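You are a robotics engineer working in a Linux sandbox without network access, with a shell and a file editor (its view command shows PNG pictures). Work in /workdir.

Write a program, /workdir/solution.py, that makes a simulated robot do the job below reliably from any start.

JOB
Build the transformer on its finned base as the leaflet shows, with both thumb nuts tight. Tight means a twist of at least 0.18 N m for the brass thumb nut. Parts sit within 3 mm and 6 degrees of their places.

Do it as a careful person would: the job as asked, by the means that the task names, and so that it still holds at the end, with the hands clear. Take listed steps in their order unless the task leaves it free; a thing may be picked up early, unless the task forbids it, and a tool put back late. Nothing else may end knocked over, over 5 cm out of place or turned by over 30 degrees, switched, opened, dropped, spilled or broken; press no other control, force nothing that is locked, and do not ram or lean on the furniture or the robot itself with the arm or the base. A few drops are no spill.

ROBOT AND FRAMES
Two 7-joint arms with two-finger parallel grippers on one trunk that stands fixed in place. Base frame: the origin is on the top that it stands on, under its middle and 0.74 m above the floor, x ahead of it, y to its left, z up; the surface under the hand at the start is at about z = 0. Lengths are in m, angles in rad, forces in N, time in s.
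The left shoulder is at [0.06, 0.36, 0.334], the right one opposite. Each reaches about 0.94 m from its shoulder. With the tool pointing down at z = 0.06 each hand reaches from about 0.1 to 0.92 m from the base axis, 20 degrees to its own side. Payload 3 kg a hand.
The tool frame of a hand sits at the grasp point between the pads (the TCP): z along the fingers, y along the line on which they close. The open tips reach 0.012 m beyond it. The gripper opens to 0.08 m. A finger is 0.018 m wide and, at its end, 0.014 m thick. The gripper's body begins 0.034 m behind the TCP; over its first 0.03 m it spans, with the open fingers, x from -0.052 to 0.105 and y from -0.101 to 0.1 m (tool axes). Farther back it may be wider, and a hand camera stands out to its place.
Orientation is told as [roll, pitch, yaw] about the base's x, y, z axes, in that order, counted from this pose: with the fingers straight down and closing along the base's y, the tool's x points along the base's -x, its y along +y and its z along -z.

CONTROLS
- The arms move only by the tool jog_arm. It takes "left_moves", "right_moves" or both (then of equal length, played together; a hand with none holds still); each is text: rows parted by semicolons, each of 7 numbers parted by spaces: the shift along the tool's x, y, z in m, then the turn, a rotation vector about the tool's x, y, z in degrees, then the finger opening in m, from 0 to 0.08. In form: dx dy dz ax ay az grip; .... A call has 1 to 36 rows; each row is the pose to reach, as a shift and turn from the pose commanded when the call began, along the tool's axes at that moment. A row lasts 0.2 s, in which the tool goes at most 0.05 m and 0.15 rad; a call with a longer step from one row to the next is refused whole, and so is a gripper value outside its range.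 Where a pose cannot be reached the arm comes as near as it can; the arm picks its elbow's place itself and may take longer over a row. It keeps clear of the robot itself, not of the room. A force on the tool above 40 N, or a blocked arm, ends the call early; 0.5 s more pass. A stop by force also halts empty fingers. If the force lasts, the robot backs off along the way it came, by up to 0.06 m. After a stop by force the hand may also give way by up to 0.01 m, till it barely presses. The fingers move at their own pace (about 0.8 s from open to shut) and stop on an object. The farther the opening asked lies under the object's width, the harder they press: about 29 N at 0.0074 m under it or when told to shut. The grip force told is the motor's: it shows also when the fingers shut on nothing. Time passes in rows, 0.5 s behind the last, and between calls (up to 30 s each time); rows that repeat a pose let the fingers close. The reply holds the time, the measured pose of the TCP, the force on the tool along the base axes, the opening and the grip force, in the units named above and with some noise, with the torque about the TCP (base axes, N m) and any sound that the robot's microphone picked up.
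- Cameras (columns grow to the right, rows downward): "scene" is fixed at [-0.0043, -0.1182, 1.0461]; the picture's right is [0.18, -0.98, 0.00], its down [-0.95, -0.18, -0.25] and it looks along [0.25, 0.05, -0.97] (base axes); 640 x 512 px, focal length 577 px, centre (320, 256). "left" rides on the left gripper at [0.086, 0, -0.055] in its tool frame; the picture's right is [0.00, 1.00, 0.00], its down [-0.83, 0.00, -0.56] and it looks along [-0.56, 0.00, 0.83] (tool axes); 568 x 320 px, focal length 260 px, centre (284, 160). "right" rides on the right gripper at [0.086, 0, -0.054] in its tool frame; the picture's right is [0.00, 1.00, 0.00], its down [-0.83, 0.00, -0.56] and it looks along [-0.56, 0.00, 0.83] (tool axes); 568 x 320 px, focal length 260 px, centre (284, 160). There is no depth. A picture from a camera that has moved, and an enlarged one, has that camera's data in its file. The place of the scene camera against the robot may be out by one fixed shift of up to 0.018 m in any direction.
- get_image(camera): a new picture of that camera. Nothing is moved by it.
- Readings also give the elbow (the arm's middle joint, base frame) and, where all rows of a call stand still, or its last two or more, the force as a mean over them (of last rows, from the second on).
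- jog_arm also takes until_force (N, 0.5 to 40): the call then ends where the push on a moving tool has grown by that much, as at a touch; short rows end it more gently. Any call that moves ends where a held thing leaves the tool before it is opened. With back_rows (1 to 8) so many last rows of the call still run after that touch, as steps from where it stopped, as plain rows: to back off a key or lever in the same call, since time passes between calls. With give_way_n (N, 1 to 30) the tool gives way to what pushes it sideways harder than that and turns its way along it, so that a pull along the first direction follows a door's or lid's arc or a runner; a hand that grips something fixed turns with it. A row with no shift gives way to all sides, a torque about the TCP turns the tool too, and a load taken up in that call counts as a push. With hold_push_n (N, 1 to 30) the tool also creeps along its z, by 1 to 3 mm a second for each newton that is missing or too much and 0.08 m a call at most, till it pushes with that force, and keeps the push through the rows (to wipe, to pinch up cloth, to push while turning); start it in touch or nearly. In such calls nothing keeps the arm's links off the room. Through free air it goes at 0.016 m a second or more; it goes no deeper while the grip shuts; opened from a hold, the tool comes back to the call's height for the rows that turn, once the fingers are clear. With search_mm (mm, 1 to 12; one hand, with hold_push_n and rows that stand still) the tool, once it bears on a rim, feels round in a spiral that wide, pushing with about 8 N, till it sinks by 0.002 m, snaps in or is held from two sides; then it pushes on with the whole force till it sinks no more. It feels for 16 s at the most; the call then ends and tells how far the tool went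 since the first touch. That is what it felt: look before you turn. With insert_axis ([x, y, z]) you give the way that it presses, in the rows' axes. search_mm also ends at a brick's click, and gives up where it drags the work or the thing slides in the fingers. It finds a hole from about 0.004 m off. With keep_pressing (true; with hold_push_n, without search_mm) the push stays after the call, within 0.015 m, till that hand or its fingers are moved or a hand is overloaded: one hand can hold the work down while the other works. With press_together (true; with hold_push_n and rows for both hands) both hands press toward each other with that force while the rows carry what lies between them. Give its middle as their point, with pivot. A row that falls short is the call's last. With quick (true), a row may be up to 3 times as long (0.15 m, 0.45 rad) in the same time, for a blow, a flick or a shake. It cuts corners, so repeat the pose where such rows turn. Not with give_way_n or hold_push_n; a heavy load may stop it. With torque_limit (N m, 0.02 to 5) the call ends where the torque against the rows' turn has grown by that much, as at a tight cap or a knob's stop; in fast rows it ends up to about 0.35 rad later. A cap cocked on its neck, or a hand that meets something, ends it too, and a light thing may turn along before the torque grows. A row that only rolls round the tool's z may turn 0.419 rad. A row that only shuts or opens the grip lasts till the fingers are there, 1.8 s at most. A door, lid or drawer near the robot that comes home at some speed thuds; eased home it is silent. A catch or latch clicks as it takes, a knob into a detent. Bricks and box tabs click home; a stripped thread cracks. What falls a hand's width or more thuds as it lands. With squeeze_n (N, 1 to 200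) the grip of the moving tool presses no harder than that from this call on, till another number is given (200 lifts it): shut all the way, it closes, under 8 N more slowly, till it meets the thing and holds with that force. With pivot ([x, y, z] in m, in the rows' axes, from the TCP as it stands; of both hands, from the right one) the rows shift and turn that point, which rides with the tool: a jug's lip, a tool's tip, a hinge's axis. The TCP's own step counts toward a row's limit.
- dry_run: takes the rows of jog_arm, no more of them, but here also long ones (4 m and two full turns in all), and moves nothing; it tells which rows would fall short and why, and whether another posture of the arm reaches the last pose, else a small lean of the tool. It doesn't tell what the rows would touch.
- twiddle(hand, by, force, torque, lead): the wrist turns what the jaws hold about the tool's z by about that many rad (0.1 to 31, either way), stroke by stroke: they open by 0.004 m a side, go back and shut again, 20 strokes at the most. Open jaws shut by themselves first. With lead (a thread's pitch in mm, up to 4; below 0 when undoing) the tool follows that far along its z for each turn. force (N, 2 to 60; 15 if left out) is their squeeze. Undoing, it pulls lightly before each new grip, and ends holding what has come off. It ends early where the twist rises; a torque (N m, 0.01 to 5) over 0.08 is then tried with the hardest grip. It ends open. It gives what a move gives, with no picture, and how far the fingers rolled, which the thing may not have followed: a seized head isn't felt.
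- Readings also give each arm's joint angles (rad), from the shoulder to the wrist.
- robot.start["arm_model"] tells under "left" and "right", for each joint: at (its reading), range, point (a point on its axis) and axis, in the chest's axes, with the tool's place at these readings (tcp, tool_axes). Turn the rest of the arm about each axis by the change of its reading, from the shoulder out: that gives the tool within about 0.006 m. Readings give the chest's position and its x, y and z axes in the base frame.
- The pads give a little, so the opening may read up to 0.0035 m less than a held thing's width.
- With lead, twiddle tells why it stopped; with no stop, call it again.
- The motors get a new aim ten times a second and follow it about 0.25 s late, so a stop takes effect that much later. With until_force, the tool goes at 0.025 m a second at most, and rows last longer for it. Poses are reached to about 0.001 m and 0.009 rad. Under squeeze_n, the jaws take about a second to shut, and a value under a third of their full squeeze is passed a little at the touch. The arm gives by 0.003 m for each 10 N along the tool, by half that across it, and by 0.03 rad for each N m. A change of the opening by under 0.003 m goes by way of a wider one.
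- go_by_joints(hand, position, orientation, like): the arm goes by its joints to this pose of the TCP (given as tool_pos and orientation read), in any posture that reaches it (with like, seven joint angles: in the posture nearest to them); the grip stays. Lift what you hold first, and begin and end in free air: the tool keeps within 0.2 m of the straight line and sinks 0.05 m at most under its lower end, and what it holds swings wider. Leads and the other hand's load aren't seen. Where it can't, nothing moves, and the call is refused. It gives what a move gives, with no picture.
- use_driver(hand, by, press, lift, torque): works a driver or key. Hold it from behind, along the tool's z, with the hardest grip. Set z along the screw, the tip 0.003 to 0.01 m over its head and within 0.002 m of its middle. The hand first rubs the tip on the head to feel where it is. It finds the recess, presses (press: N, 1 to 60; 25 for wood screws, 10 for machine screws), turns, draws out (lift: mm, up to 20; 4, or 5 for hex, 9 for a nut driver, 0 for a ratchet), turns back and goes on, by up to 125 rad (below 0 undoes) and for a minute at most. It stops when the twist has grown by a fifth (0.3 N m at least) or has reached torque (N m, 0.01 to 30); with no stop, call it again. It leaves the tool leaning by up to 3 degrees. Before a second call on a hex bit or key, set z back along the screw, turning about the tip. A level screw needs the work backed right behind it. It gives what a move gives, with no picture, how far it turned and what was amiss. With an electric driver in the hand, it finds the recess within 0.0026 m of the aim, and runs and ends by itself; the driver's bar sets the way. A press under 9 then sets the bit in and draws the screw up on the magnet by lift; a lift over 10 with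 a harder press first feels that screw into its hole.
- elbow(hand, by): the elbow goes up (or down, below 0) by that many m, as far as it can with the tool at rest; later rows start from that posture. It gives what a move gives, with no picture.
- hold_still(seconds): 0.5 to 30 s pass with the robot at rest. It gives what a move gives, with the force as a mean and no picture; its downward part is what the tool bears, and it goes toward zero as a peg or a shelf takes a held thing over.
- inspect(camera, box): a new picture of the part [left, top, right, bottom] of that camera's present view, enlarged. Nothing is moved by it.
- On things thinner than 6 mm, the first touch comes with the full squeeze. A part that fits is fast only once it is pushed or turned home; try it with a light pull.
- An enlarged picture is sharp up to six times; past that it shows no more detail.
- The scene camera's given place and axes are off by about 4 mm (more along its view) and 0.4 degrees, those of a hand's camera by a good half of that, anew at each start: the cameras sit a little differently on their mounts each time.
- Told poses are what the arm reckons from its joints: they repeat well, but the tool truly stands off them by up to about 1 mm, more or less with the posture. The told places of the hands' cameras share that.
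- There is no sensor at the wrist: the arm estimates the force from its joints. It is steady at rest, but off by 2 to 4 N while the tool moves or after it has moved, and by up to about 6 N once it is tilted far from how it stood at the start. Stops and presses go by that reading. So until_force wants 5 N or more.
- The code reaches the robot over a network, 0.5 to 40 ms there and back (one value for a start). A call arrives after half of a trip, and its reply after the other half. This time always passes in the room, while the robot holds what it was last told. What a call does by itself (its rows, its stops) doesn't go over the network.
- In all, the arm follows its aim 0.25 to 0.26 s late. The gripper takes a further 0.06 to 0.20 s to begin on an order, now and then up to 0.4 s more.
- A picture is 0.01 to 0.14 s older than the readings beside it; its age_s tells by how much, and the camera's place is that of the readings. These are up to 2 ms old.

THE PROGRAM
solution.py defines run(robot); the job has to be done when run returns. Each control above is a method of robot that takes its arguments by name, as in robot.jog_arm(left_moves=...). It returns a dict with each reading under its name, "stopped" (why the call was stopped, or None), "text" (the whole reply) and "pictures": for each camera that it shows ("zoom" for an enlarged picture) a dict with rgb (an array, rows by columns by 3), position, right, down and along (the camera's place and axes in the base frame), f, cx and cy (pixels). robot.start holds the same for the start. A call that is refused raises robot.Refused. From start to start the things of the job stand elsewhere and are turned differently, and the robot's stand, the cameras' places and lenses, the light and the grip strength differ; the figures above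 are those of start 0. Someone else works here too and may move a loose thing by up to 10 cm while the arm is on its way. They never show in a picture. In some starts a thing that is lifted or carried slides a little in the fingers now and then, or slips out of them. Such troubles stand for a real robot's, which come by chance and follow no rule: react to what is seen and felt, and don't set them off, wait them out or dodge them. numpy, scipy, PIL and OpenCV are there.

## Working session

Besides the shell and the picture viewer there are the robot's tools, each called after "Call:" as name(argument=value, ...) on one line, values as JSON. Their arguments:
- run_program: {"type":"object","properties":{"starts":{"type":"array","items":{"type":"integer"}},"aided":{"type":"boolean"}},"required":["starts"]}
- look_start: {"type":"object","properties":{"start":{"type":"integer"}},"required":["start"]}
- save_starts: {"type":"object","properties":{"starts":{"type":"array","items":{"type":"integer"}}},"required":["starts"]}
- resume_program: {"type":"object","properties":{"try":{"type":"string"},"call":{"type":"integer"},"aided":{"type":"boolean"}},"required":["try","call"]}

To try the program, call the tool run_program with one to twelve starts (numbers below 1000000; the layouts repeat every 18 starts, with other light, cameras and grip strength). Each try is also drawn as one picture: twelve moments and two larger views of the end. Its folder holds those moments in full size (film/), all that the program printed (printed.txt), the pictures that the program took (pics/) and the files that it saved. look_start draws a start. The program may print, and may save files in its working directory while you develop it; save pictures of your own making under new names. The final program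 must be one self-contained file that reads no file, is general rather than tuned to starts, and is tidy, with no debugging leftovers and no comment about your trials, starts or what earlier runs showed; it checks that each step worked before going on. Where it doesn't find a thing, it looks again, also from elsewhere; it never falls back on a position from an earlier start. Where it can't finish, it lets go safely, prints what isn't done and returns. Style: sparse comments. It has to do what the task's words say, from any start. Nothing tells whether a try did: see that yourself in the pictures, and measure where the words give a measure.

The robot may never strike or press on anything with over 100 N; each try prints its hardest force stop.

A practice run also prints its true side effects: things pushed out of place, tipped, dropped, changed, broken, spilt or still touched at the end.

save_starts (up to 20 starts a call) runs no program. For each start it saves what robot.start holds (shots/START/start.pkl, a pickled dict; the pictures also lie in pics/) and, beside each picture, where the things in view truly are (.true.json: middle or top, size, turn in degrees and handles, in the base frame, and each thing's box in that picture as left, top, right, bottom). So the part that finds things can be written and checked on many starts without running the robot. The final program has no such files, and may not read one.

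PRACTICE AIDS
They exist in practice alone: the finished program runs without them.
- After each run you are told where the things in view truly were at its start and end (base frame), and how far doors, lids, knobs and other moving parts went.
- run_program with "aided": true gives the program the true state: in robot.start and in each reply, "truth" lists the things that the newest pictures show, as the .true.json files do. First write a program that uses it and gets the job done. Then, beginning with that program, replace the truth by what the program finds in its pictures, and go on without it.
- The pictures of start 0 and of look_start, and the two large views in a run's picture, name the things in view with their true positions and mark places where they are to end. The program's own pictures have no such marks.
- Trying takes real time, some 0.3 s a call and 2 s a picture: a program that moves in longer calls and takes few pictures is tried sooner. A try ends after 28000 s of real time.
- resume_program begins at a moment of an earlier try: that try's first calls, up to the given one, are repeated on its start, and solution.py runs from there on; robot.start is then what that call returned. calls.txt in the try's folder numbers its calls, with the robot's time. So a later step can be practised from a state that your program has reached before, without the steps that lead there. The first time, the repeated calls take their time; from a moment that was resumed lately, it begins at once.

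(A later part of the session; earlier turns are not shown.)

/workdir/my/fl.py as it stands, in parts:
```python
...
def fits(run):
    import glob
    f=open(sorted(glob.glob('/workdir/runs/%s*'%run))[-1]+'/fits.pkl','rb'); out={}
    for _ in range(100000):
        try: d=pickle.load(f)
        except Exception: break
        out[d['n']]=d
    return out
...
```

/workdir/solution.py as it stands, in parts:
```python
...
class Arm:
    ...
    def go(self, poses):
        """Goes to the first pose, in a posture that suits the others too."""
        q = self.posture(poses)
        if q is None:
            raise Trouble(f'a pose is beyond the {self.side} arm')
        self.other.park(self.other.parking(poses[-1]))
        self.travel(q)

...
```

```bash
cd /workdir && cat > mkfinal.sh <<'EOF'
#!/bin/bash
cd /workdir; cat src/[a-z]_*.py | grep -vE '^\s*_p\(' > solution.py; python3 -m py_compile solution.py && python3 -c "import solution"; rm -rf go.txt dev.txt fits.pkl __pycache__
EOF
chmod +x mkfinal.sh && ./mkfinal.sh && wc -l solution.py && grep -nE "_show|_p\(|open\(|pickle|truth" solution.py; python3 -m pyflakes solution.py 2>&1 | head; sed -n 1,520p solution.py
```

```text
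1914 solution.py
python3.13: No module named pyflakes
"""Builds the transformer: lower core, yellow coil, blue coil, upper core, clamp bar, two thumb nuts."""
from itertools import product

import cv2
import numpy as np
from scipy.linalg import block_diag
from scipy.spatial.transform import Rotation

PI = np.pi
UP = np.array([0.0, 0.0, 1.0])
TOOL_DOWN = np.diag([-1.0, 1.0, -1.0])
CAMERA_AT = np.array([0.0858, 0.0, -0.055])
CAMERA_AXES = np.array([[0, 1, 0], [-0.8271, 0, -0.5621], [-0.5621, 0, 0.8271]]).T


class Trouble(Exception):
    """A step that did not work out."""


# ---------------------------------------------------------------- geometry

def unit(v):
    return v / np.maximum(np.linalg.norm(v, axis=-1, keepdims=True), 1e-12)


def dot(a, b):
    return np.sum(a * b, axis=-1)


def turn(vector):
    return Rotation.from_rotvec(vector).as_matrix()


def pose(R=np.eye(3), p=(0, 0, 0)):
    T = np.eye(4)
    T[:3, :3], T[:3, 3] = R, p
    return T


def shift(x=0.0, y=0.0, z=0.0):
    return pose(p=(x, y, z))


def spin(x=0.0, y=0.0, z=0.0):
    return pose(turn([x, y, z]))


def flat(x, y, yaw, z=0.0):
    return pose(turn([0, 0, yaw]), (x, y, z))


def inv(T):
    return pose(T[:3, :3].T, -T[:3, :3].T @ T[:3, 3])


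def apply(T, points):
    return np.asarray(points) @ T[:3, :3].T + T[:3, 3]


def rotvec(T):
    return Rotation.from_matrix(T[:3, :3]).as_rotvec()


def alike(A, B, angle):
    """Whether two poses differ by less than about an angle, and by as many times 0.1 m."""
    return np.abs((A - B) * [1, 1, 1, 10]).max() < angle


def righting(v):
    """The rotation vector that sets a direction upright."""
    return unit(np.cross(v, UP)) * np.arccos(np.clip(v[2], -1, 1))


def tool_pose(point, yaw, pitch=0.0, roll=0.0):
    """Tool at a point. A positive pitch raises the camera's side; roll leans it along the closing line."""
    return pose(turn([0, 0, yaw]) @ TOOL_DOWN, point) @ spin(y=pitch) @ spin(x=roll)


def box(T, lo, hi):
    lo, hi = np.array(lo, float), np.array(hi, float)
    return T @ shift(*(lo + hi) / 2), (hi - lo) / 2


def moved(T, boxes):
    return [(T @ S, half) for S, half in boxes]


def box_distance(points, boxes):
    frames, halves = (np.array(column) for column in zip(*boxes))
    axes = frames[:, :3, :3].transpose(2, 0, 1)
    d = np.abs(axes @ np.reshape(points, (-1, 3)).T - dot(axes, frames[:, :3, 3])[..., None]) - halves.T[..., None]
    distance = np.sqrt((np.maximum(d, 0) ** 2).sum(0)) + np.minimum(d.max(0), 0)
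    return distance.min(0).reshape(np.shape(points)[:-1])


# ---------------------------------------------------------------- arm model

UPPER_ARM, FOREARM, ELBOW_OFFSET, WRIST_OFFSET, HAND_LENGTH = 0.316, 0.384, 0.0825, 0.088, 0.207
LINKS = [(0, 0, 0), (0, 0, -1), (0, UPPER_ARM, 1), (ELBOW_OFFSET, 0, 1), (-ELBOW_OFFSET, FOREARM, -1),
         (0, 0, 1), (WRIST_OFFSET, 0, 1)]
# The right arm, of which the left is the mirror image: link (-1 is the foot), centre and radius.
ARM_BALLS = np.array([
    (-1, 0, 0, -.32, .078), (-1, 0, 0, -.28, .068), (-1, 0, 0, -.23, .062), (-1, -.08, .04, -.31, .06),
    (-1, -.08, -.04, -.31, .06), (-1, -.07, 0, -.26, .06),
    (0, 0, 0, -.17, .058), (0, 0, -.005, -.12, .058), (0, 0, -.045, -.07, .056), (0, 0, -.075, 0, .058),
    (0, 0, -.025, 0, .06),
    (1, 0, 0, .025, .06), (1, 0, 0, .075, .058), (1, 0, -.07, .045, .056), (1, 0, -.12, 0, .057), (1, 0, -.17, 0, .057),
    (2, 0, 0, -.1, .058), (2, .035, .02, -.05, .055), (2, .08, .06, 0, .054), (2, .08, .02, 0, .054),
    (3, 0, 0, .02, .054), (3, 0, 0, .06, .054), (3, -.05, .04, .025, .055), (3, -.08, .095, 0, .056),
    (4, 0, 0, -.23, .055), (4, 0, .045, -.18, .045), (4, 0, .075, -.13, .032), (4, 0, .087, -.08, .032),
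    (4, 0, .082, 0, .05), (4, 0, .03, 0, .05),
    (5, 0, 0, .0, .05), (5, .045, 0, 0, .045), (5, .088, .038, 0, .046), (5, .088, -.015, 0, .046),
    (6, 0, 0, .07, .046)])
ARM_LINK = ARM_BALLS[:, 0].astype(int)
HAND_BALLS = np.array(
    [(0, y, -.054, .022) for y in np.linspace(-.081, .081, 9)]
    + [(0, y, -.085, .026) for y in np.linspace(-.076, .076, 7)]
    + [(-.04, y, z, .014) for y in (-.007, .007) for z in (-.055, -.072)]
    + [(.045, 0, -.082, .012), (.065, 0, -.073, .012), (.092, 0, -.06, .023)])


def hand_balls(opening):
    """The gripper as balls (x, y, z, radius) in the tool's frame; the last twelve are the fingers."""
    half = opening / 2
    fingers = [(x, s * (half + y), z, r) for s in (-1, 1) for x in (-.003, .003)
               for y, z, r in ((.007, -.008, .008), (.007, .005, .007), (.017, -.024, .009))]
    return np.vstack([HAND_BALLS, fingers])


class Kinematics:
    def __init__(self, start, side):
        model = start['arm_model'][side]
        self.mirror = 1.0 if side == 'right' else -1.0
        self.shoulder = np.array(start['chest position']) + model['point'][1]
        self.low, self.high = np.array(model['range']).T
        self.sign = np.array([self.mirror, 1, self.mirror, -1, self.mirror, -1, self.mirror])
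        self.zero = np.array([0, 0, 0, 0, 0, PI, 0])
        self.bulk = ARM_BALLS[:, 1:].copy()
        self.bulk[np.arange(len(ARM_LINK)), np.where(np.isin(ARM_LINK, (1, 3, 5)), 2, 1)] *= self.mirror

    def frames(self, q):
        """Axes and origins of the foot, the seven links and the tool, for rows of joint readings."""
        angles = np.atleast_2d(q) * self.sign + self.zero
        n = len(angles)
        x, y, z = (np.tile(e, (n, 1)) for e in np.eye(3))
        p = np.tile(self.shoulder, (n, 1))
        axes, origins = [np.stack([x, y, z], -1)], [p]
        for (a, d, twist), angle in zip(LINKS, angles.T):
            p = p + a * x
            if twist:
                y, z = twist * z, -twist * y
            c, s = np.cos(angle)[:, None], np.sin(angle)[:, None]
            x, y = c * x + s * y, c * y - s * x
            p = p + d * z
            axes.append(np.stack([x, y, z], -1))
            origins.append(p)
        axes.append(np.stack([-x, -y, z], -1))
        origins.append(p + HAND_LENGTH * z)
        return np.stack(axes, 1), np.stack(origins, 1)

    def tool(self, q):
        R, p = self.frames(q)
        return pose(R[0, -1], p[0, -1])

    def balls(self, q, carried):
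        """Centres and radii of the arm's balls, followed by the given ones that ride with the tool."""
        R, p = self.frames(q)
        link = np.r_[ARM_LINK + 1, np.full(len(carried), 8)]
        local = np.vstack([self.bulk, carried])
        return np.einsum('nbij,bj->nbi', R[:, link], local[:, :3]) + p[:, link], local[:, 3]

    def postures(self, T, count=72):
        """Joint readings that give the pose, sampled over the last joint's range."""
        last = np.linspace(self.low[6] + .03, self.high[6] - .03, count) * self.mirror
        x6 = -np.cos(last)[:, None] * T[:3, 0] + np.sin(last)[:, None] * T[:3, 1]
        z6 = np.cross(T[:3, 2], x6)
        reach = T[:3, 3] - HAND_LENGTH * T[:3, 2] - WRIST_OFFSET * x6 - self.shoulder
        distance, w = np.linalg.norm(reach, axis=1), unit(reach)
        e = ELBOW_OFFSET
        a, b = UPPER_ARM * FOREARM - e * e, -e * (UPPER_ARM + FOREARM)
        found = []
        with np.errstate(invalid='ignore', divide='ignore'):
            bend = (distance ** 2 - UPPER_ARM ** 2 - FOREARM ** 2 - 2 * e * e) / (2 * np.hypot(a, b))
            q4 = np.arctan2(b, a) - np.arccos(bend)
            c, s = np.cos(q4)[:, None], np.sin(q4)[:, None]
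            wx = (e - e * c - FOREARM * s) / distance[:, None]
            wz = (UPPER_ARM - e * s + FOREARM * c) / distance[:, None]
            along = dot(w, z6)[:, None]
            e1 = unit(z6 - along * w)
            k = (c * wz - s * wx) / (s * wz + c * wx) * along / np.sqrt(1 - along ** 2)
            for swing in (1, -1):
                n = k * e1 + swing * np.sqrt(1 - k * k) * np.cross(w, e1)
                x3, z3 = wx * w + wz * n, wz * w - wx * n
                x4, z5 = c * x3 + s * z3, c * z3 - s * x3
                x5 = np.cross(z5, z6)
                q5 = np.arctan2(-dot(x5, np.cross(x4, z5)), dot(x5, x4))
                q6 = np.arctan2(dot(x6, z5), dot(x6, x5))
                for lean in (1, -1):
                    q1, q2 = np.arctan2(lean * z3[:, 1], lean * z3[:, 0]), lean * np.arccos(z3[:, 2])
                    x2 = np.c_[np.cos(q1) * np.cos(q2), np.sin(q1) * np.cos(q2), -np.sin(q2)]
                    q3 = np.arctan2(x3[:, 1] * np.cos(q1) - x3[:, 0] * np.sin(q1), dot(x3, x2))
                    found.append(np.c_[q1, q2, q3, q4, q5, (q6 + 1) % (2 * PI) - 1, last])
            q = (np.vstack(found) - self.zero) * self.sign
            return q[self.slack(q) > .025]

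    def rolled(self, q, angle):
        return q + angle * self.mirror * np.eye(7)[6]

    def slack(self, q):
        return np.minimum(q - self.low, self.high - q).min(-1)


POLE = [box(np.eye(4), (-.022, -.022, 0), (.022, .022, 1.0))]
POST_FOOT = [box(spin(z=k * PI / 3), (-.048, -.028, 0), (.048, .028, .07)) for k in range(3)]
POST_FOOT.append(box(np.eye(4), (-.11, -.027, .074), (.08, .027, .102)))
POST = POST_FOOT + POLE
BEHIND_POST = [box(np.eye(4), (-1, -.01, 0), (0, .01, 1.0)), box(np.eye(4), (-1, -.2, .98), (.08, .06, 2))]


def ball_gap(a, ra, b, rb):
    d2 = dot(a, a)[..., :, None] + dot(b, b)[..., None, :] - 2 * a @ np.swapaxes(b, -1, -2)
    return (np.sqrt(np.maximum(d2, 0)) - ra[:, None] - rb).min((-1, -2))


def body_gap(centres, radii, other):
    """Spare distance of an arm (rows of balls) from itself, the post and the other arm."""
    link = np.r_[ARM_LINK, np.full(len(radii) - len(ARM_LINK), 7)]
    forearm = np.zeros(len(link), bool)
    forearm[np.flatnonzero(link == 4)[:3]] = True
    pairs = [(link >= 4, link == -1, .033), (link >= 4, link == 0, .03), (link >= 5, link == 1, .028),
             (link == 7, forearm, .025)]
    gaps = [ball_gap(centres[:, a], radii[a], centres[:, b], radii[b]) - margin for a, b, margin in pairs]
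    moving = link >= 1
    gaps.append((box_distance(centres[:, moving], POST + BEHIND_POST) - radii[moving]).min(1) - .004)
    column = np.arange(len(other[1])) < np.searchsorted(ARM_LINK, 1)
    gaps.append(ball_gap(centres[:, moving], radii[moving], other[0], other[1] + np.where(column, .034, .047)))
    return np.min(gaps, 0)


# ---------------------------------------------------------------- the parts

PLATE_TOP, FRAME_TOP, STUD_TOP, STUDS = 0.026, 0.0327, 0.109, (0.047, -0.047)
CORE_HEIGHT, YOKE = 0.0325, 0.0099
NUT_HEIGHT, COLLAR, THREAD = 0.016, 0.005, 0.001
EYE, OVER, ON_SIDE, ON_END = np.eye(4), spin(x=PI), spin(x=PI / 2), spin(y=PI / 2)
SIGNS = np.array([(x, y, z) for x in (-1, 1) for y in (-1, 1) for z in (-1, 1)])


def ring(outer, inner, z0, z1):
    (a, b), (c, d) = outer, inner
    return [((-a, -b, z0), (a, -d, z1)), ((-a, d, z0), (a, b, z1)), ((-a, -d, z0), (-c, d, z1)), ((c, -d, z0), (a, d, z1))]


def block_edges(blocks, hidden=(), chamfer=0.0, bevelled=()):
    """Edge points of some blocks as rows: point, direction, the normals of the two faces, chamfer."""
    solids, rows = [box(EYE, lo, hi) for lo, hi in (*blocks, *hidden)], []
    for lo, hi in np.array(blocks):
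        for along, i, j in ((0, 1, 2), (1, 0, 2), (2, 0, 1)):
            count = int((hi[along] - lo[along]) / .002)
            for si, sj in ((-1, -1), (-1, 1), (1, -1), (1, 1)):
                t, n1, n2 = np.eye(3)[along], si * np.eye(3)[i], sj * np.eye(3)[j]
                p = np.tile(np.where(n1 + n2 > 0, hi, lo), (count, 1))
                p[:, along] = np.linspace(lo[along], hi[along], 2 * count + 1)[1::2]
                free = np.minimum(*(box_distance(p + 2e-4 * side, solids) for side in (n1 - n2, n2 - n1))) > 0
                bevel = chamfer * np.isin(p[:, 2], bevelled)
                rows.append(np.c_[p, np.tile(np.r_[t, n1, n2], (count, 1)), bevel][free])
    return np.vstack(rows)


def rim_edges(x, y, z, chamfer=0.0):
    rows = block_edges([((-x, -y, z - .001), (x, y, z))], (), chamfer, [z])
    return rows[rows[:, 2] == z]


def circle_edges(x, z, radius, outward, face):
    a = np.linspace(0, 2 * PI, int(max(14, radius * 6000)), endpoint=False)
    out = np.c_[np.cos(a), np.sin(a), 0 * a]
    return np.c_[out * radius + [x, 0, z], np.cross(UP, out), out * outward, out * 0 + UP * face, 0 * a]


class Shape:
    """A part as blocks, edges and upright rods, with its origin in the middle of its underside."""

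    def __init__(self, name, colour, blocks, edges, rods=(), rests=(), folds=2, reversible=False):
        self.name, self.colour, self.edges, self.rods, self.round = name, colour, np.vstack(edges), rods, folds > 2
        self.solids = [box(EYE, lo, hi) for lo, hi in blocks]
        self.points = np.vstack([apply(T, SIGNS * half) for T, half in self.solids])
        low, high = self.points.min(0), self.points.max(0)
        self.middle, self.size = (low + high) / 2, high - low
        self.corners = self.middle + SIGNS * self.size / 2
        self.balance = np.average([T[:3, 3] for T, _ in self.solids], 0, [half.prod() for _, half in self.solids])
        self.painted = self.solids
        centred = shift(*-self.middle)
        self.rests = [self.grounded(R @ centred) for R in (EYE, *rests)]
        self.symmetries = [inv(centred) @ spin(z=2 * PI * k / folds) @ R @ centred
                           for R in (EYE, OVER)[:1 + reversible] for k in range(folds)]

    def grounded(self, T):
        return shift(z=-apply(T, self.points)[:, 2].min()) @ T

    def outline(self, eye):
        """Points, directions and vagueness of the edges that face an eye given in the part's own frame."""
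        p, t, n1, n2, chamfer = np.split(self.edges, [3, 6, 9, 12], axis=1)
        a, b = dot(eye - p, n1)[:, None], dot(eye - p, n2)[:, None]
        both = (a > 0) & (b > 0)
        p = p - chamfer * np.where(both, (n1 + n2) / 2, np.where((a > 0) == (a + b > 0), n1, n2))
        facing = ((a > 0) | (b > 0))[:, 0]
        points, directions, vague = [p[facing]], [t[facing]], (.7 * chamfer * both)[facing, 0]
        for x, radius, z0, z1 in self.rods:
            offset = (eye - [x, 0, 0]) * [1, 1, 0]
            k = min(radius / max(np.linalg.norm(offset), 1e-6), 1.0)
            z = np.arange(z0, z1, .002)[:, None] * UP
            for side in (-1, 1):
                points.append(z + [x, 0, 0] + radius * (k * unit(offset) + side * np.sqrt(1 - k * k) * np.cross(UP, unit(offset))))
                directions.append(z * 0 + UP)
        points = np.vstack(points)
        return points, np.vstack(directions), np.pad(vague, (0, len(points) - len(vague)))

    def boxes(self, T):
        return moved(T, self.solids)

    def hull(self, T):
        return T @ shift(*self.middle), self.size / 2

    def balls(self, T):
        counts = np.ceil(self.size / .018).astype(int)
        steps = self.size / counts
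        centres = self.middle - self.size / 2 + (np.array(list(np.ndindex(*counts))) + .5) * steps
        return np.c_[apply(T, centres), np.full(len(centres), np.linalg.norm(steps) / 2.4)]


def core_shape():
    legs = ((-.03257, -.0225), (-.0098, .0098), (.0225, .03257))
    blocks = [((-.03257, -.0135, 0), (.03257, .0135, YOKE))] + [((a, -.0135, YOKE), (b, .0135, CORE_HEIGHT)) for a, b in legs]
    return Shape('core', 'grey', blocks, [block_edges(blocks, (), .001, [CORE_HEIGHT])], rests=(OVER, ON_SIDE, ON_END))


def coil_shape(colour, height):
    flange, hole, thick = (.02157, .0262), (.0102, .0139), .0012
    flanges = ring(flange, hole, height - thick, height) + ring(flange, hole, 0, thick)
    winding = ring((.0205, .025), hole, thick, height - thick)
    return Shape(colour + ' coil', colour, flanges + winding, [block_edges(flanges, winding)], rests=(ON_SIDE, ON_END), reversible=True)


def bar_shape():
    blocks = [((-.059, -.01, 0), (.059, .01, .01))]
    holes = [circle_edges(x, z, .0037, -1, face) for x in STUDS for z, face in ((0, -1), (.01, 1))]
    return Shape('clamp bar', 'red', blocks, [block_edges(blocks, (), .0008, [0, .01])] + holes, rests=(ON_SIDE,), reversible=True)


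def nut_shape():
    blocks = [((-x, -y, z0), (x, y, z1)) for x, y, z0, z1 in (
        (.009, .009, COLLAR, NUT_HEIGHT), (.013, .004, COLLAR + .001, .0145), (.004, .013, COLLAR + .001, .0145),
        (.0053, .0053, 0, COLLAR), (.007, .0027, 0, COLLAR), (.0027, .007, 0, COLLAR))]
    circles = [circle_edges(0, z, radius, 0, face) for z, radius, face in (
        (NUT_HEIGHT, .0118, 1), (NUT_HEIGHT, .0032, 1), (COLLAR, .0118, -1), (0, .0075, -1), (0, .0032, -1))]
    return Shape('nut', 'brass', blocks, circles, [(0, .013, .007, .015)], (OVER, ON_SIDE, spin(x=.75)), folds=12)


def base_shape():
    blocks = ([((-.0686, -.0434, 0), (.0686, .0434, PLATE_TOP))] + ring((.036, .017), (.0329, .0139), PLATE_TOP, FRAME_TOP)
              + [((x - .0019, -.0019, PLATE_TOP), (x + .0019, .0019, STUD_TOP)) for x in STUDS])
    edges = [rim_edges(.07, .0448, PLATE_TOP, .0014), rim_edges(.036, .017, PLATE_TOP), rim_edges(.036, .017, FRAME_TOP),
             rim_edges(.0329, .0139, PLATE_TOP)] + [circle_edges(x, STUD_TOP, .0021, 0, 1) for x in STUDS]
    shape = Shape('base', 'any', blocks, edges, [(x, *rod) for x in STUDS for rod in ((.0028, .036, .092), (.003, .094, .108))])
    shape.painted = [box(EYE, (-.07, -.045, PLATE_TOP - .003), (.07, .045, PLATE_TOP))]
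    return shape


CORE, YELLOW, BLUE = core_shape(), coil_shape('yellow', .017), coil_shape('blue', .027)
BAR, NUT, BASE = bar_shape(), nut_shape(), base_shape()


# ---------------------------------------------------------------- vision

def finger_boxes(T, opening):
    half = opening / 2
    spans = (((-.0105, half - .001, -.01), (.0105, half + .0155, .0135)), ((-.012, half + .002, -.04), (.012, half + .028, -.006)))
    return [box(T @ spin(z=a), lo, hi) for a in (0, PI) for lo, hi in spans]


def blocked(points, eye, boxes):
    hit = np.zeros(len(points), bool)
    for T, half in boxes:
        p = (points - T[:3, 3]) @ T[:3, :3]
        d = (eye - T[:3, 3]) @ T[:3, :3] - p
        d[np.abs(d) < 1e-12] = 1e-12
        half = np.maximum(half - 1.5e-4, 0)
        a, b = (-half - p) / d, (half - p) / d
        enter, leave = np.minimum(a, b).max(1), np.maximum(a, b).min(1)
        hit |= (leave > np.maximum(enter, .0015 / np.linalg.norm(d, axis=1))) & (enter < 1)
    return hit


class View:
    """A picture with the pose of the tool that carries its camera (or of a fixed camera) and that camera's mount."""

    def __init__(self, picture, holder, mount=EYE, screens=()):
        self.rgb = picture['rgb']
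        self.image = cv2.GaussianBlur(self.rgb.astype(np.float32), (0, 0), .7)
        self.light = cv2.GaussianBlur(255 * (self.rgb.astype(np.float32) / 255) ** 2.2, (0, 0), .7)
        self.f, self.centre = picture['f'], np.array([picture['cx'], picture['cy']]) - .5
        self.holder, self.camera, self.screens = holder, holder @ mount, list(screens)
        self.limit = np.array(self.rgb.shape[1::-1]) - 1

    @property
    def eye(self):
        return self.camera[:3, 3]

    def project(self, points, camera=None):
        camera = self.camera if camera is None else camera
        q = (points - camera[:3, 3]) @ camera[:3, :3]
        return self.centre + self.f * q[..., :2] / np.maximum(q[..., 2:], 1e-3)

    def inside(self, uv, border=2):
        return ((uv > border) & (uv < self.limit - border)).all(-1)

    def ground(self, uv, z):
        """Where the rays through pixels meet the level z."""
        q = (np.asarray(uv) - self.centre) / self.f
        rays = np.concatenate([q, np.ones_like(q[..., :1])], -1) @ self.camera[:3, :3].T
        return self.eye + rays * (z - self.eye[2]) / np.minimum(rays[..., 2:], -1e-3)

    def pixels_per_m(self, point):
        return self.f / max((point - self.eye) @ self.camera[:3, 2], .02)

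    def edges(self, shape, T, screens=()):
        """The part's edge points that this view shows: own coordinates, pixels, normals and vagueness."""
        p, t, vague = shape.outline(apply(inv(T), self.eye))
        world = apply(T, p)
        uv = self.project(world)
        along = self.project(apply(T, p + 1e-4 * t)) - uv
        keep = self.inside(uv) & (np.linalg.norm(along, axis=1) > 2.5e-5 * self.pixels_per_m(T[:3, 3]))
        keep[keep] = ~blocked(world[keep], self.eye, shape.boxes(T) + list(screens) + self.screens)
        along = unit(along[keep])
        return p[keep], uv[keep], np.c_[-along[:, 1], along[:, 0]], vague[keep]

    def find_edges(self, uv, normals, reach):
        """Offsets along the normals to the likeliest edge within reach (pixels), and its strength."""
        most = np.max(reach)
        step = max(.5, most / 14)
        image = self.light if step <= .7 else cv2.GaussianBlur(self.light, (0, 0), step * .8)
        s = np.arange(-np.ceil(most / step) - 2, np.ceil(most / step) + 2.5) * step
        profile = 0
        for k in (-3, 0, 3):
            g = (uv + k * step * normals[:, ::-1] * [1, -1])[:, None] + s[:, None] * normals[:, None]
            profile = profile + cv2.remap(image, g.astype(np.float32), None, cv2.INTER_LINEAR, borderMode=cv2.BORDER_REPLICATE) / 3
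        slope = np.linalg.norm(profile[:, 2:] - profile[:, :-2], axis=2)
        slope *= (100 / (profile.mean((1, 2))[:, None] + 4)) ** .7
        middle, s = slope[:, 1:-1], s[2:-2]
        peak = (middle >= slope[:, :-2]) & (middle > slope[:, 2:])
        far = np.abs(s) / np.reshape(reach, (-1, 1))
        merit = peak * (far < 1.1) * (np.minimum(middle, 22) + .08 * middle) * np.exp(-far ** 2)
        i, k = np.arange(len(uv)), merit.argmax(1)
        a, b, c = slope[i, k], slope[i, k + 1], slope[i, k + 2]
        return s[k] + step * np.clip(.5 * (a - c) / np.minimum(a - 2 * b + c, -1e-6), -1, 1), b * (merit.max(1) > 0)


def nudge(T, d, centre=np.zeros(3)):
    """The pose shifted by d[:3] and turned by d[3:] about a point, all in its own axes."""
    R = turn(d[3:6])
    return T @ pose(R, d[:3] + centre - R @ centre)


def play(shifts, turns, axes=EYE):
    """The stiffness of a pose that is known to so much along and about some axes, for a part that has the given pose in them."""
    return block_diag(*(axes[:3, :3].T * np.broadcast_to(s, 3) ** -2.0 @ axes[:3, :3] for s in (shifts, turns)))


def fit(views, shape, T, stiffness, screens=(), reach=.003, riders=()):
    """Fits a part's pose to the edges in some views; twelve rows of stiffness free the camera's mount too.

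    Screens are boxes that hide edges, and so are riders, which are given in the part's own frame.
    Returns the pose, the share of the edge points that the pictures bear out, and the mount's change.
    """
    prior, x, free = T, np.zeros(12), len(stiffness)
    cameras = [v.camera for v in views]
    for scale in (1, .7, .5, .35, .25, .18, .12, .1, .1):
        data, agree = [], []
        for view, camera in zip(views, cameras):
            view.camera = nudge(camera, x[6:])
            now = nudge(prior, x, shape.middle)
            p, uv, normals, vague = view.edges(shape, now, [*screens, *moved(now, riders)])
            if len(p) < 12:
                continue
            density = view.pixels_per_m(T[:3, 3])
            span = max(2.0, max(scale * reach, .0004) * density)
            offset, strength = view.find_edges(uv, normals, span + vague * density)
            weight = np.clip((strength - 3) / 12, 0, 1) * min(1, 60 / len(p))
            data.append((view, camera, p, uv + offset[:, None] * normals, normals, weight, max(.35, span / 5) + 2 * vague * density))
            agree.append((strength > 4.5) & (np.abs(offset) < max(.9, .0003 * density) + vague * density))
        if not data:
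            share = 0.0
            break
        share = np.concatenate(agree).mean()

        def misses(y):
            P = nudge(prior, y, shape.middle)
            return np.concatenate([dot(v.project(apply(P, p), nudge(c, y[6:])) - uv, n) / s for v, c, p, uv, n, _, s in data])

        weight = np.concatenate([d[5] for d in data])
        r = misses(x)
        J = np.array([misses(x + 1e-6 * e) - r for e in np.eye(12)[:free]]).T / 1e-6
        step = np.zeros(free)
        for _ in range(6):
            w = weight / (1 + (r + J @ step) ** 2)
            step = -np.linalg.solve(J.T @ (w[:, None] * J) + stiffness, J.T @ (w * r) + stiffness @ x[:free])
        x[:free] += step
    for view, camera in zip(views, cameras):
        view.camera = camera
    return nudge(prior, x, shape.middle), share, nudge(EYE, x[6:])


# ---------------------------------------------------------------- motion

OPEN = 0.08
PARK = np.array([-1.3, -0.3, 0.0, 2.05, 0.0, 1.6, 0.0])
EASY = np.array([0.0, 0.0, 0.0, 2.1, 0.0, 1.0, -0.8])
TRAVEL_GAP, TRAVEL_HEIGHT, TRAVEL_FOLD, STRETCHED, LEAST_WRIST_BEND = 0.025, 0.125, 2.8, 0.6, 0.2
HOP = np.array([.8, .8, .8, .8, 1, 1, 2])
```

Call:
run_program(starts=[223,219,216,217,218,220,221,222,226,233,229,231])

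```text
start 223: the program ran to its end; ended at 1283 s after 983 calls; force stops 0; side effects: none; picture: runs/054_start223/film.png
truly, at the start (base frame, m): transformer base middle [0.192, 0.068, 0.055], turned -160.0 degrees; ferrite core middle [0.227, -0.058, 0.016], turned 4.0 degrees; wound coil middle [0.223, 0.236, 0.009], turned 144.0 degrees; wound coil middle [0.006, 0.099, 0.014], turned -123.0 degrees; ferrite core middle [0.141, -0.087, 0.016], turned -106.0 degrees; clamp bar middle [0.051, -0.164, 0.005], turned 103.0 degrees; brass thumb nut middle [0.425, -0.212, 0.008], turned -67.0 degrees; brass thumb nut middle [0.296, -0.455, 0.008], turned -110.0 degrees; leaflet middle [0.46, 0.042, 0.133], turned -97.0 degrees
truly, at the end (base frame, m): transformer base middle [0.194, 0.067, 0.055], turned -161.0 degrees; ferrite core middle [0.194, 0.068, 0.042], turned 19.0 degrees; wound coil middle [0.195, 0.068, 0.045], turned -161.0 degrees; wound coil middle [0.194, 0.067, 0.067], turned 18.0 degrees; ferrite core middle [0.194, 0.067, 0.075], turned -162.0 degrees; clamp bar middle [0.195, 0.067, 0.096], turned 19.0 degrees; brass thumb nut middle [0.609, -0.467, 0.013], turned 143.0 degrees; brass thumb nut middle [0.239, 0.082, 0.11], turned 110.0 degrees
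blue coil: no clear way for the right arm
upper core: the core is not where it was
first nut: the right arm was stopped: stopped (right hand): the held thing left the tool; the commanded pose is now the measured one
first nut: the right arm was stopped: stopped in row 8 (right hand): the held thing left the tool; the commanded pose is now the measured one
second nut: no way to take hold of it
second nut: no way to take hold of it
second nut: no way to take hold of it
second nut: no way to take hold of it
second nut: no way to take hold of it
second nut: no way to take hold of it
second nut: no way to take hold of it
second nut: no way to take hold of it
second nut: no way to take hold of it
Stopped because it took too many tries. Not done: tighten the second nut, tighten the first nut, check the clamp.

start 219: the program ran to its end; ended at 990 s after 682 calls; force stops 1, the hardest at 40 N; side effects: none; picture: runs/054_start219/film.png
truly, at the start (base frame, m): transformer base middle [0.205, 0.1, 0.055], turned 104.0 degrees; ferrite core middle [0.2, 0.409, 0.016], turned -96.0 degrees; wound coil middle [0.131, 0.256, 0.009], turned 167.0 degrees; wound coil middle [0.278, 0.234, 0.014], turned 46.0 degrees; ferrite core middle [0.215, -0.165, 0.016], turned -88.0 degrees; clamp bar middle [0.336, 0.015, 0.005], turned -86.0 degrees; brass thumb nut middle [0.338, -0.203, 0.008], turned -174.0 degrees; brass thumb nut middle [0.003, -0.167, 0.008], turned 66.0 degrees; leaflet middle [0.487, 0.021, 0.133], turned -84.0 degrees
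truly, at the end (base frame, m): transformer base middle [0.205, 0.102, 0.055], turned 101.0 degrees; ferrite core middle [0.205, 0.103, 0.042], turned -79.0 degrees; wound coil middle [0.205, 0.103, 0.044], turned -79.0 degrees; wound coil middle [0.204, 0.103, 0.066], turned -78.0 degrees; ferrite core middle [0.204, 0.103, 0.075], turned 101.0 degrees; clamp bar middle [0.204, 0.103, 0.096], turned 101.0 degrees; brass thumb nut middle [0.213, 0.056, 0.109], turned 106.0 degrees; brass thumb nut middle [0.196, 0.149, 0.109], turned 66.0 degrees
yellow coil: the right hand did not get there
The transformer is built and both nuts are tight.

start 216: the program ran to its end; ended at 752 s after 628 calls; force stops 0; side effects: none; picture: runs/054_start216/film.png
truly, at the start (base frame, m): transformer base middle [0.261, -0.126, 0.055], turned 179.0 degrees; ferrite core middle [0.247, 0.163, 0.016], turned 107.0 degrees; wound coil middle [0.262, 0.293, 0.009], turned -40.0 degrees; wound coil middle [0.245, -0.03, 0.014], turned -80.0 degrees; ferrite core middle [0.315, -0.271, 0.016], turned -103.0 degrees; clamp bar middle [0.217, -0.516, 0.005], turned 156.0 degrees; brass thumb nut middle [0.324, -0.415, 0.008], turned 144.0 degrees; brass thumb nut middle [0.104, -0.094, 0.008], turned 56.0 degrees; leaflet middle [0.515, -0.03, 0.133], turned -86.0 degrees
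truly, at the end (base frame, m): transformer base middle [0.252, -0.122, 0.055], turned 170.0 degrees; ferrite core middle [0.251, -0.122, 0.042], turned 170.0 degrees; wound coil middle [0.251, -0.122, 0.044], turned 171.0 degrees; wound coil middle [0.251, -0.121, 0.066], turned 171.0 degrees; ferrite core middle [0.251, -0.121, 0.075], turned 170.0 degrees; clamp bar middle [0.251, -0.121, 0.096], turned -10.0 degrees; brass thumb nut middle [0.205, -0.113, 0.109], turned -156.0 degrees; brass thumb nut middle [0.298, -0.13, 0.109], turned 107.0 degrees
The transformer is built and both nuts are tight.

start 217: the program ran to its end; ended at 576 s after 516 calls; force stops 0; side effects: none; picture: runs/054_start217/film.png
truly, at the start (base frame, m): 
truly, at the end (base frame, m): transformer base middle [0.162, -0.112, 0.055], turned -78.0 degrees; ferrite core middle [0.162, -0.112, 0.042], turned 102.0 degrees; wound coil middle [0.162, -0.113, 0.044], turned -77.0 degrees; wound coil middle [0.162, -0.112, 0.066], turned 103.0 degrees; ferrite core middle [0.162, -0.112, 0.075], turned 104.0 degrees; clamp bar middle [0.162, -0.112, 0.096], turned -77.0 degrees; brass thumb nut middle [0.173, -0.158, 0.109], turned 175.0 degrees; brass thumb nut middle [0.152, -0.066, 0.109], turned 56.0 degrees
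yellow coil: the left arm was stopped: stopped in row 7 (left hand): the held thing left the tool; the commanded pose is now the measured one
The transformer is built and both nuts are tight.

start 218: the program ran to its end; ended at 788 s after 730 calls; force stops 0; side effects: none; picture: runs/054_start218/film.png
truly, at the start (base frame, m): 
truly, at the end (base frame, m): transformer base middle [0.359, 0.177, 0.055], turned 68.0 degrees; ferrite core middle [0.359, 0.178, 0.042], turned -111.0 degrees; wound coil middle [0.359, 0.178, 0.044], turned -111.0 degrees; wound coil middle [0.359, 0.177, 0.066], turned 70.0 degrees; ferrite core middle [0.359, 0.177, 0.075], turned -111.0 degrees; clamp bar middle [0.359, 0.178, 0.096], turned -111.0 degrees; brass thumb nut middle [0.341, 0.134, 0.109], turned -28.0 degrees; brass thumb nut middle [0.376, 0.221, 0.109], turned 108.0 degrees
yellow coil: the right arm was stopped: stopped in row 8 (right hand): the held thing left the tool; the commanded pose is now the measured one
blue coil: the blue coil is not where it was
The transformer is built and both nuts are tight.

start 220: the program ran to its end; ended at 653 s after 544 calls; force stops 0; side effects: none; picture: runs/054_start220/film.png
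truly, at the start (base frame, m): transformer base middle [0.254, -0.136, 0.055], turned 161.0 degrees; ferrite core middle [0.412, 0.022, 0.016], turned 9.0 degrees; wound coil middle [0.21, 0.054, 0.009], turned -94.0 degrees; wound coil middle [0.311, 0.28, 0.014], turned -123.0 degrees; ferrite core middle [0.408, -0.134, 0.016], turned -78.0 degrees; clamp bar middle [0.488, -0.27, 0.005], turned -31.0 degrees; brass thumb nut middle [0.318, -0.366, 0.008], turned -19.0 degrees; brass thumb nut middle [0.409, -0.034, 0.008], turned -120.0 degrees; leaflet middle [0.589, 0.024, 0.133], turned -85.0 degrees
truly, at the end (base frame, m): transformer base middle [0.251, -0.133, 0.055], turned 150.0 degrees; ferrite core middle [0.251, -0.133, 0.042], turned -30.0 degrees; wound coil middle [0.251, -0.134, 0.044], turned 151.0 degrees; wound coil middle [0.251, -0.133, 0.066], turned 150.0 degrees; ferrite core middle [0.252, -0.133, 0.075], turned 150.0 degrees; clamp bar middle [0.251, -0.134, 0.096], turned 150.0 degrees; brass thumb nut middle [0.21, -0.109, 0.109], turned -122.0 degrees; brass thumb nut middle [0.292, -0.157, 0.109], turned -150.0 degrees
blue coil: the right arm was stopped: stopped in row 8 (right hand): the held thing left the tool; the commanded pose is now the measured one
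The transformer is built and both nuts are tight.

start 221: the program ran to its end; ended at 758 s after 612 calls; force stops 0; side effects: none; picture: runs/054_start221/film.png
truly, at the start (base frame, m): 
truly, at the end (base frame, m): transformer base middle [0.244, 0.243, 0.055], turned -111.0 degrees; ferrite core middle [0.244, 0.243, 0.042], turned -111.0 degrees; wound coil middle [0.244, 0.243, 0.044], turned -111.0 degrees; wound coil middle [0.245, 0.243, 0.066], turned 69.0 degrees; ferrite core middle [0.245, 0.244, 0.075], turned -111.0 degrees; clamp bar middle [0.244, 0.243, 0.096], turned 69.0 degrees; brass thumb nut middle [0.227, 0.199, 0.109], turned 125.0 degrees; brass thumb nut middle [0.261, 0.287, 0.109], turned -116.0 degrees
first nut: the nut is not where it was
The transformer is built and both nuts are tight.

start 222: the program ran to its end; ended at 762 s after 616 calls; force stops 0; side effects: none; picture: runs/054_start222/film.png
truly, at the start (base frame, m): transformer base middle [0.259, 0.139, 0.055], turned -84.0 degrees; ferrite core middle [0.349, -0.004, 0.016], turned 116.0 degrees; wound coil middle [0.148, 0.137, 0.009], turned 117.0 degrees; wound coil middle [0.126, 0.231, 0.014], turned -68.0 degrees; ferrite core middle [0.307, -0.179, 0.016], turned -90.0 degrees; clamp bar middle [0.137, -0.158, 0.005], turned 87.0 degrees; brass thumb nut middle [0.262, -0.013, 0.008], turned 81.0 degrees; brass thumb nut middle [0.379, -0.263, 0.008], turned 130.0 degrees; leaflet middle [0.508, 0.027, 0.133], turned -89.0 degrees
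truly, at the end (base frame, m): transformer base middle [0.257, 0.137, 0.055], turned -91.0 degrees; ferrite core middle [0.257, 0.138, 0.042], turned -91.0 degrees; wound coil middle [0.258, 0.138, 0.044], turned -90.0 degrees; wound coil middle [0.257, 0.138, 0.066], turned 89.0 degrees; ferrite core middle [0.258, 0.138, 0.075], turned 89.0 degrees; clamp bar middle [0.257, 0.138, 0.096], turned -91.0 degrees; brass thumb nut middle [0.257, 0.09, 0.109], turned 48.0 degrees; brass thumb nut middle [0.258, 0.184, 0.109], turned -10.0 degrees
The transformer is built and both nuts are tight.

start 226: the program ran to its end; ended at 886 s after 722 calls; force stops 0; side effects: none; picture: runs/054_start226/film.png
truly, at the start (base frame, m): transformer base middle [0.27, -0.027, 0.055], turned -43.0 degrees; ferrite core middle [0.081, 0.011, 0.016], turned -78.0 degrees; wound coil middle [0.315, 0.108, 0.009], turned 67.0 degrees; wound coil middle [0.24, 0.322, 0.014], turned -81.0 degrees; ferrite core middle [0.215, -0.171, 0.016], turned -84.0 degrees; clamp bar middle [0.328, -0.4, 0.005], turned 3.0 degrees; brass thumb nut middle [0.427, -0.38, 0.008], turned 173.0 degrees; brass thumb nut middle [0.174, -0.276, 0.008], turned 10.0 degrees; leaflet middle [0.512, 0.077, 0.133], turned -98.0 degrees
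truly, at the end (base frame, m): transformer base middle [0.276, -0.025, 0.055], turned -54.0 degrees; ferrite core middle [0.276, -0.025, 0.075], turned 126.0 degrees; wound coil middle [0.276, -0.025, 0.044], turned -54.0 degrees; wound coil middle [0.276, -0.025, 0.066], turned -53.0 degrees; ferrite core middle [0.276, -0.025, 0.042], turned -54.0 degrees; clamp bar middle [0.275, -0.025, 0.096], turned 126.0 degrees; brass thumb nut middle [0.303, -0.063, 0.109], turned -122.0 degrees; brass thumb nut middle [0.248, 0.013, 0.109], turned -120.0 degrees
lower core: the core is not where it was
The transformer is built and both nuts are tight.

start 233: the program ran to its end; ended at 697 s after 553 calls; force stops 0; side effects: none; picture: runs/054_start233/film.png
truly, at the start (base frame, m): 
truly, at the end (base frame, m): transformer base middle [0.26, 0.057, 0.055], turned 6.0 degrees; ferrite core middle [0.26, 0.057, 0.042], turned -175.0 degrees; wound coil middle [0.26, 0.057, 0.044], turned 6.0 degrees; wound coil middle [0.26, 0.056, 0.066], turned 6.0 degrees; ferrite core middle [0.26, 0.056, 0.075], turned -174.0 degrees; clamp bar middle [0.259, 0.056, 0.096], turned 6.0 degrees; brass thumb nut middle [0.307, 0.061, 0.109], turned -149.0 degrees; brass thumb nut middle [0.213, 0.052, 0.109], turned 168.0 degrees
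The transformer is built and both nuts are tight.

start 229: the program ran to its end; ended at 646 s after 551 calls; force stops 0; side effects: none; picture: runs/054_start229/film.png
truly, at the start (base frame, m): transformer base middle [0.269, 0.035, 0.055], turned -121.0 degrees; ferrite core middle [0.185, 0.174, 0.016], turned 130.0 degrees; wound coil middle [0.325, 0.291, 0.009], turned -141.0 degrees; wound coil middle [0.308, 0.388, 0.014], turned -39.0 degrees; ferrite core middle [0.407, -0.179, 0.016], turned -65.0 degrees; clamp bar middle [0.133, -0.238, 0.005], turned -155.0 degrees; brass thumb nut middle [0.178, -0.102, 0.008], turned -78.0 degrees; brass thumb nut middle [0.385, -0.028, 0.008], turned -81.0 degrees; leaflet middle [0.561, 0.153, 0.133], turned -84.0 degrees
truly, at the end (base frame, m): transformer base middle [0.275, 0.039, 0.055], turned -126.0 degrees; ferrite core middle [0.275, 0.039, 0.042], turned 54.0 degrees; wound coil middle [0.274, 0.04, 0.044], turned -126.0 degrees; wound coil middle [0.275, 0.039, 0.066], turned -125.0 degrees; ferrite core middle [0.275, 0.04, 0.075], turned -125.0 degrees; clamp bar middle [0.275, 0.038, 0.096], turned 54.0 degrees; brass thumb nut middle [0.302, 0.077, 0.109], turned 27.0 degrees; brass thumb nut middle [0.247, 0.001, 0.109], turned -2.0 degrees
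The transformer is built and both nuts are tight.

start 231: the program ran to its end; ended at 616 s after 536 calls; force stops 0; side effects: none; picture: runs/054_start231/film.png
truly, at the start (base frame, m): transformer base middle [0.24, -0.013, 0.055], turned -91.0 degrees; ferrite core middle [0.115, 0.129, 0.016], turned -100.0 degrees; wound coil middle [0.22, 0.263, 0.009], turned 139.0 degrees; wound coil middle [0.511, 0.241, 0.014], turned 30.0 degrees; ferrite core middle [0.393, -0.208, 0.016], turned -108.0 degrees; clamp bar middle [0.292, -0.176, 0.005], turned 119.0 degrees; brass thumb nut middle [0.415, -0.049, 0.008], turned 51.0 degrees; brass thumb nut middle [0.181, -0.249, 0.008], turned -90.0 degrees; leaflet middle [0.59, -0.039, 0.133], turned -85.0 degrees
truly, at the end (base frame, m): transformer base middle [0.241, -0.008, 0.055], turned -98.0 degrees; ferrite core middle [0.241, -0.008, 0.042], turned -98.0 degrees; wound coil middle [0.241, -0.007, 0.044], turned 82.0 degrees; wound coil middle [0.242, -0.008, 0.066], turned 82.0 degrees; ferrite core middle [0.242, -0.008, 0.075], turned -99.0 degrees; clamp bar middle [0.242, -0.008, 0.096], turned 83.0 degrees; brass thumb nut middle [0.247, 0.039, 0.109], turned -116.0 degrees; brass thumb nut middle [0.235, -0.054, 0.109], turned -84.0 degrees
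The transformer is built and both nuts are tight.
```

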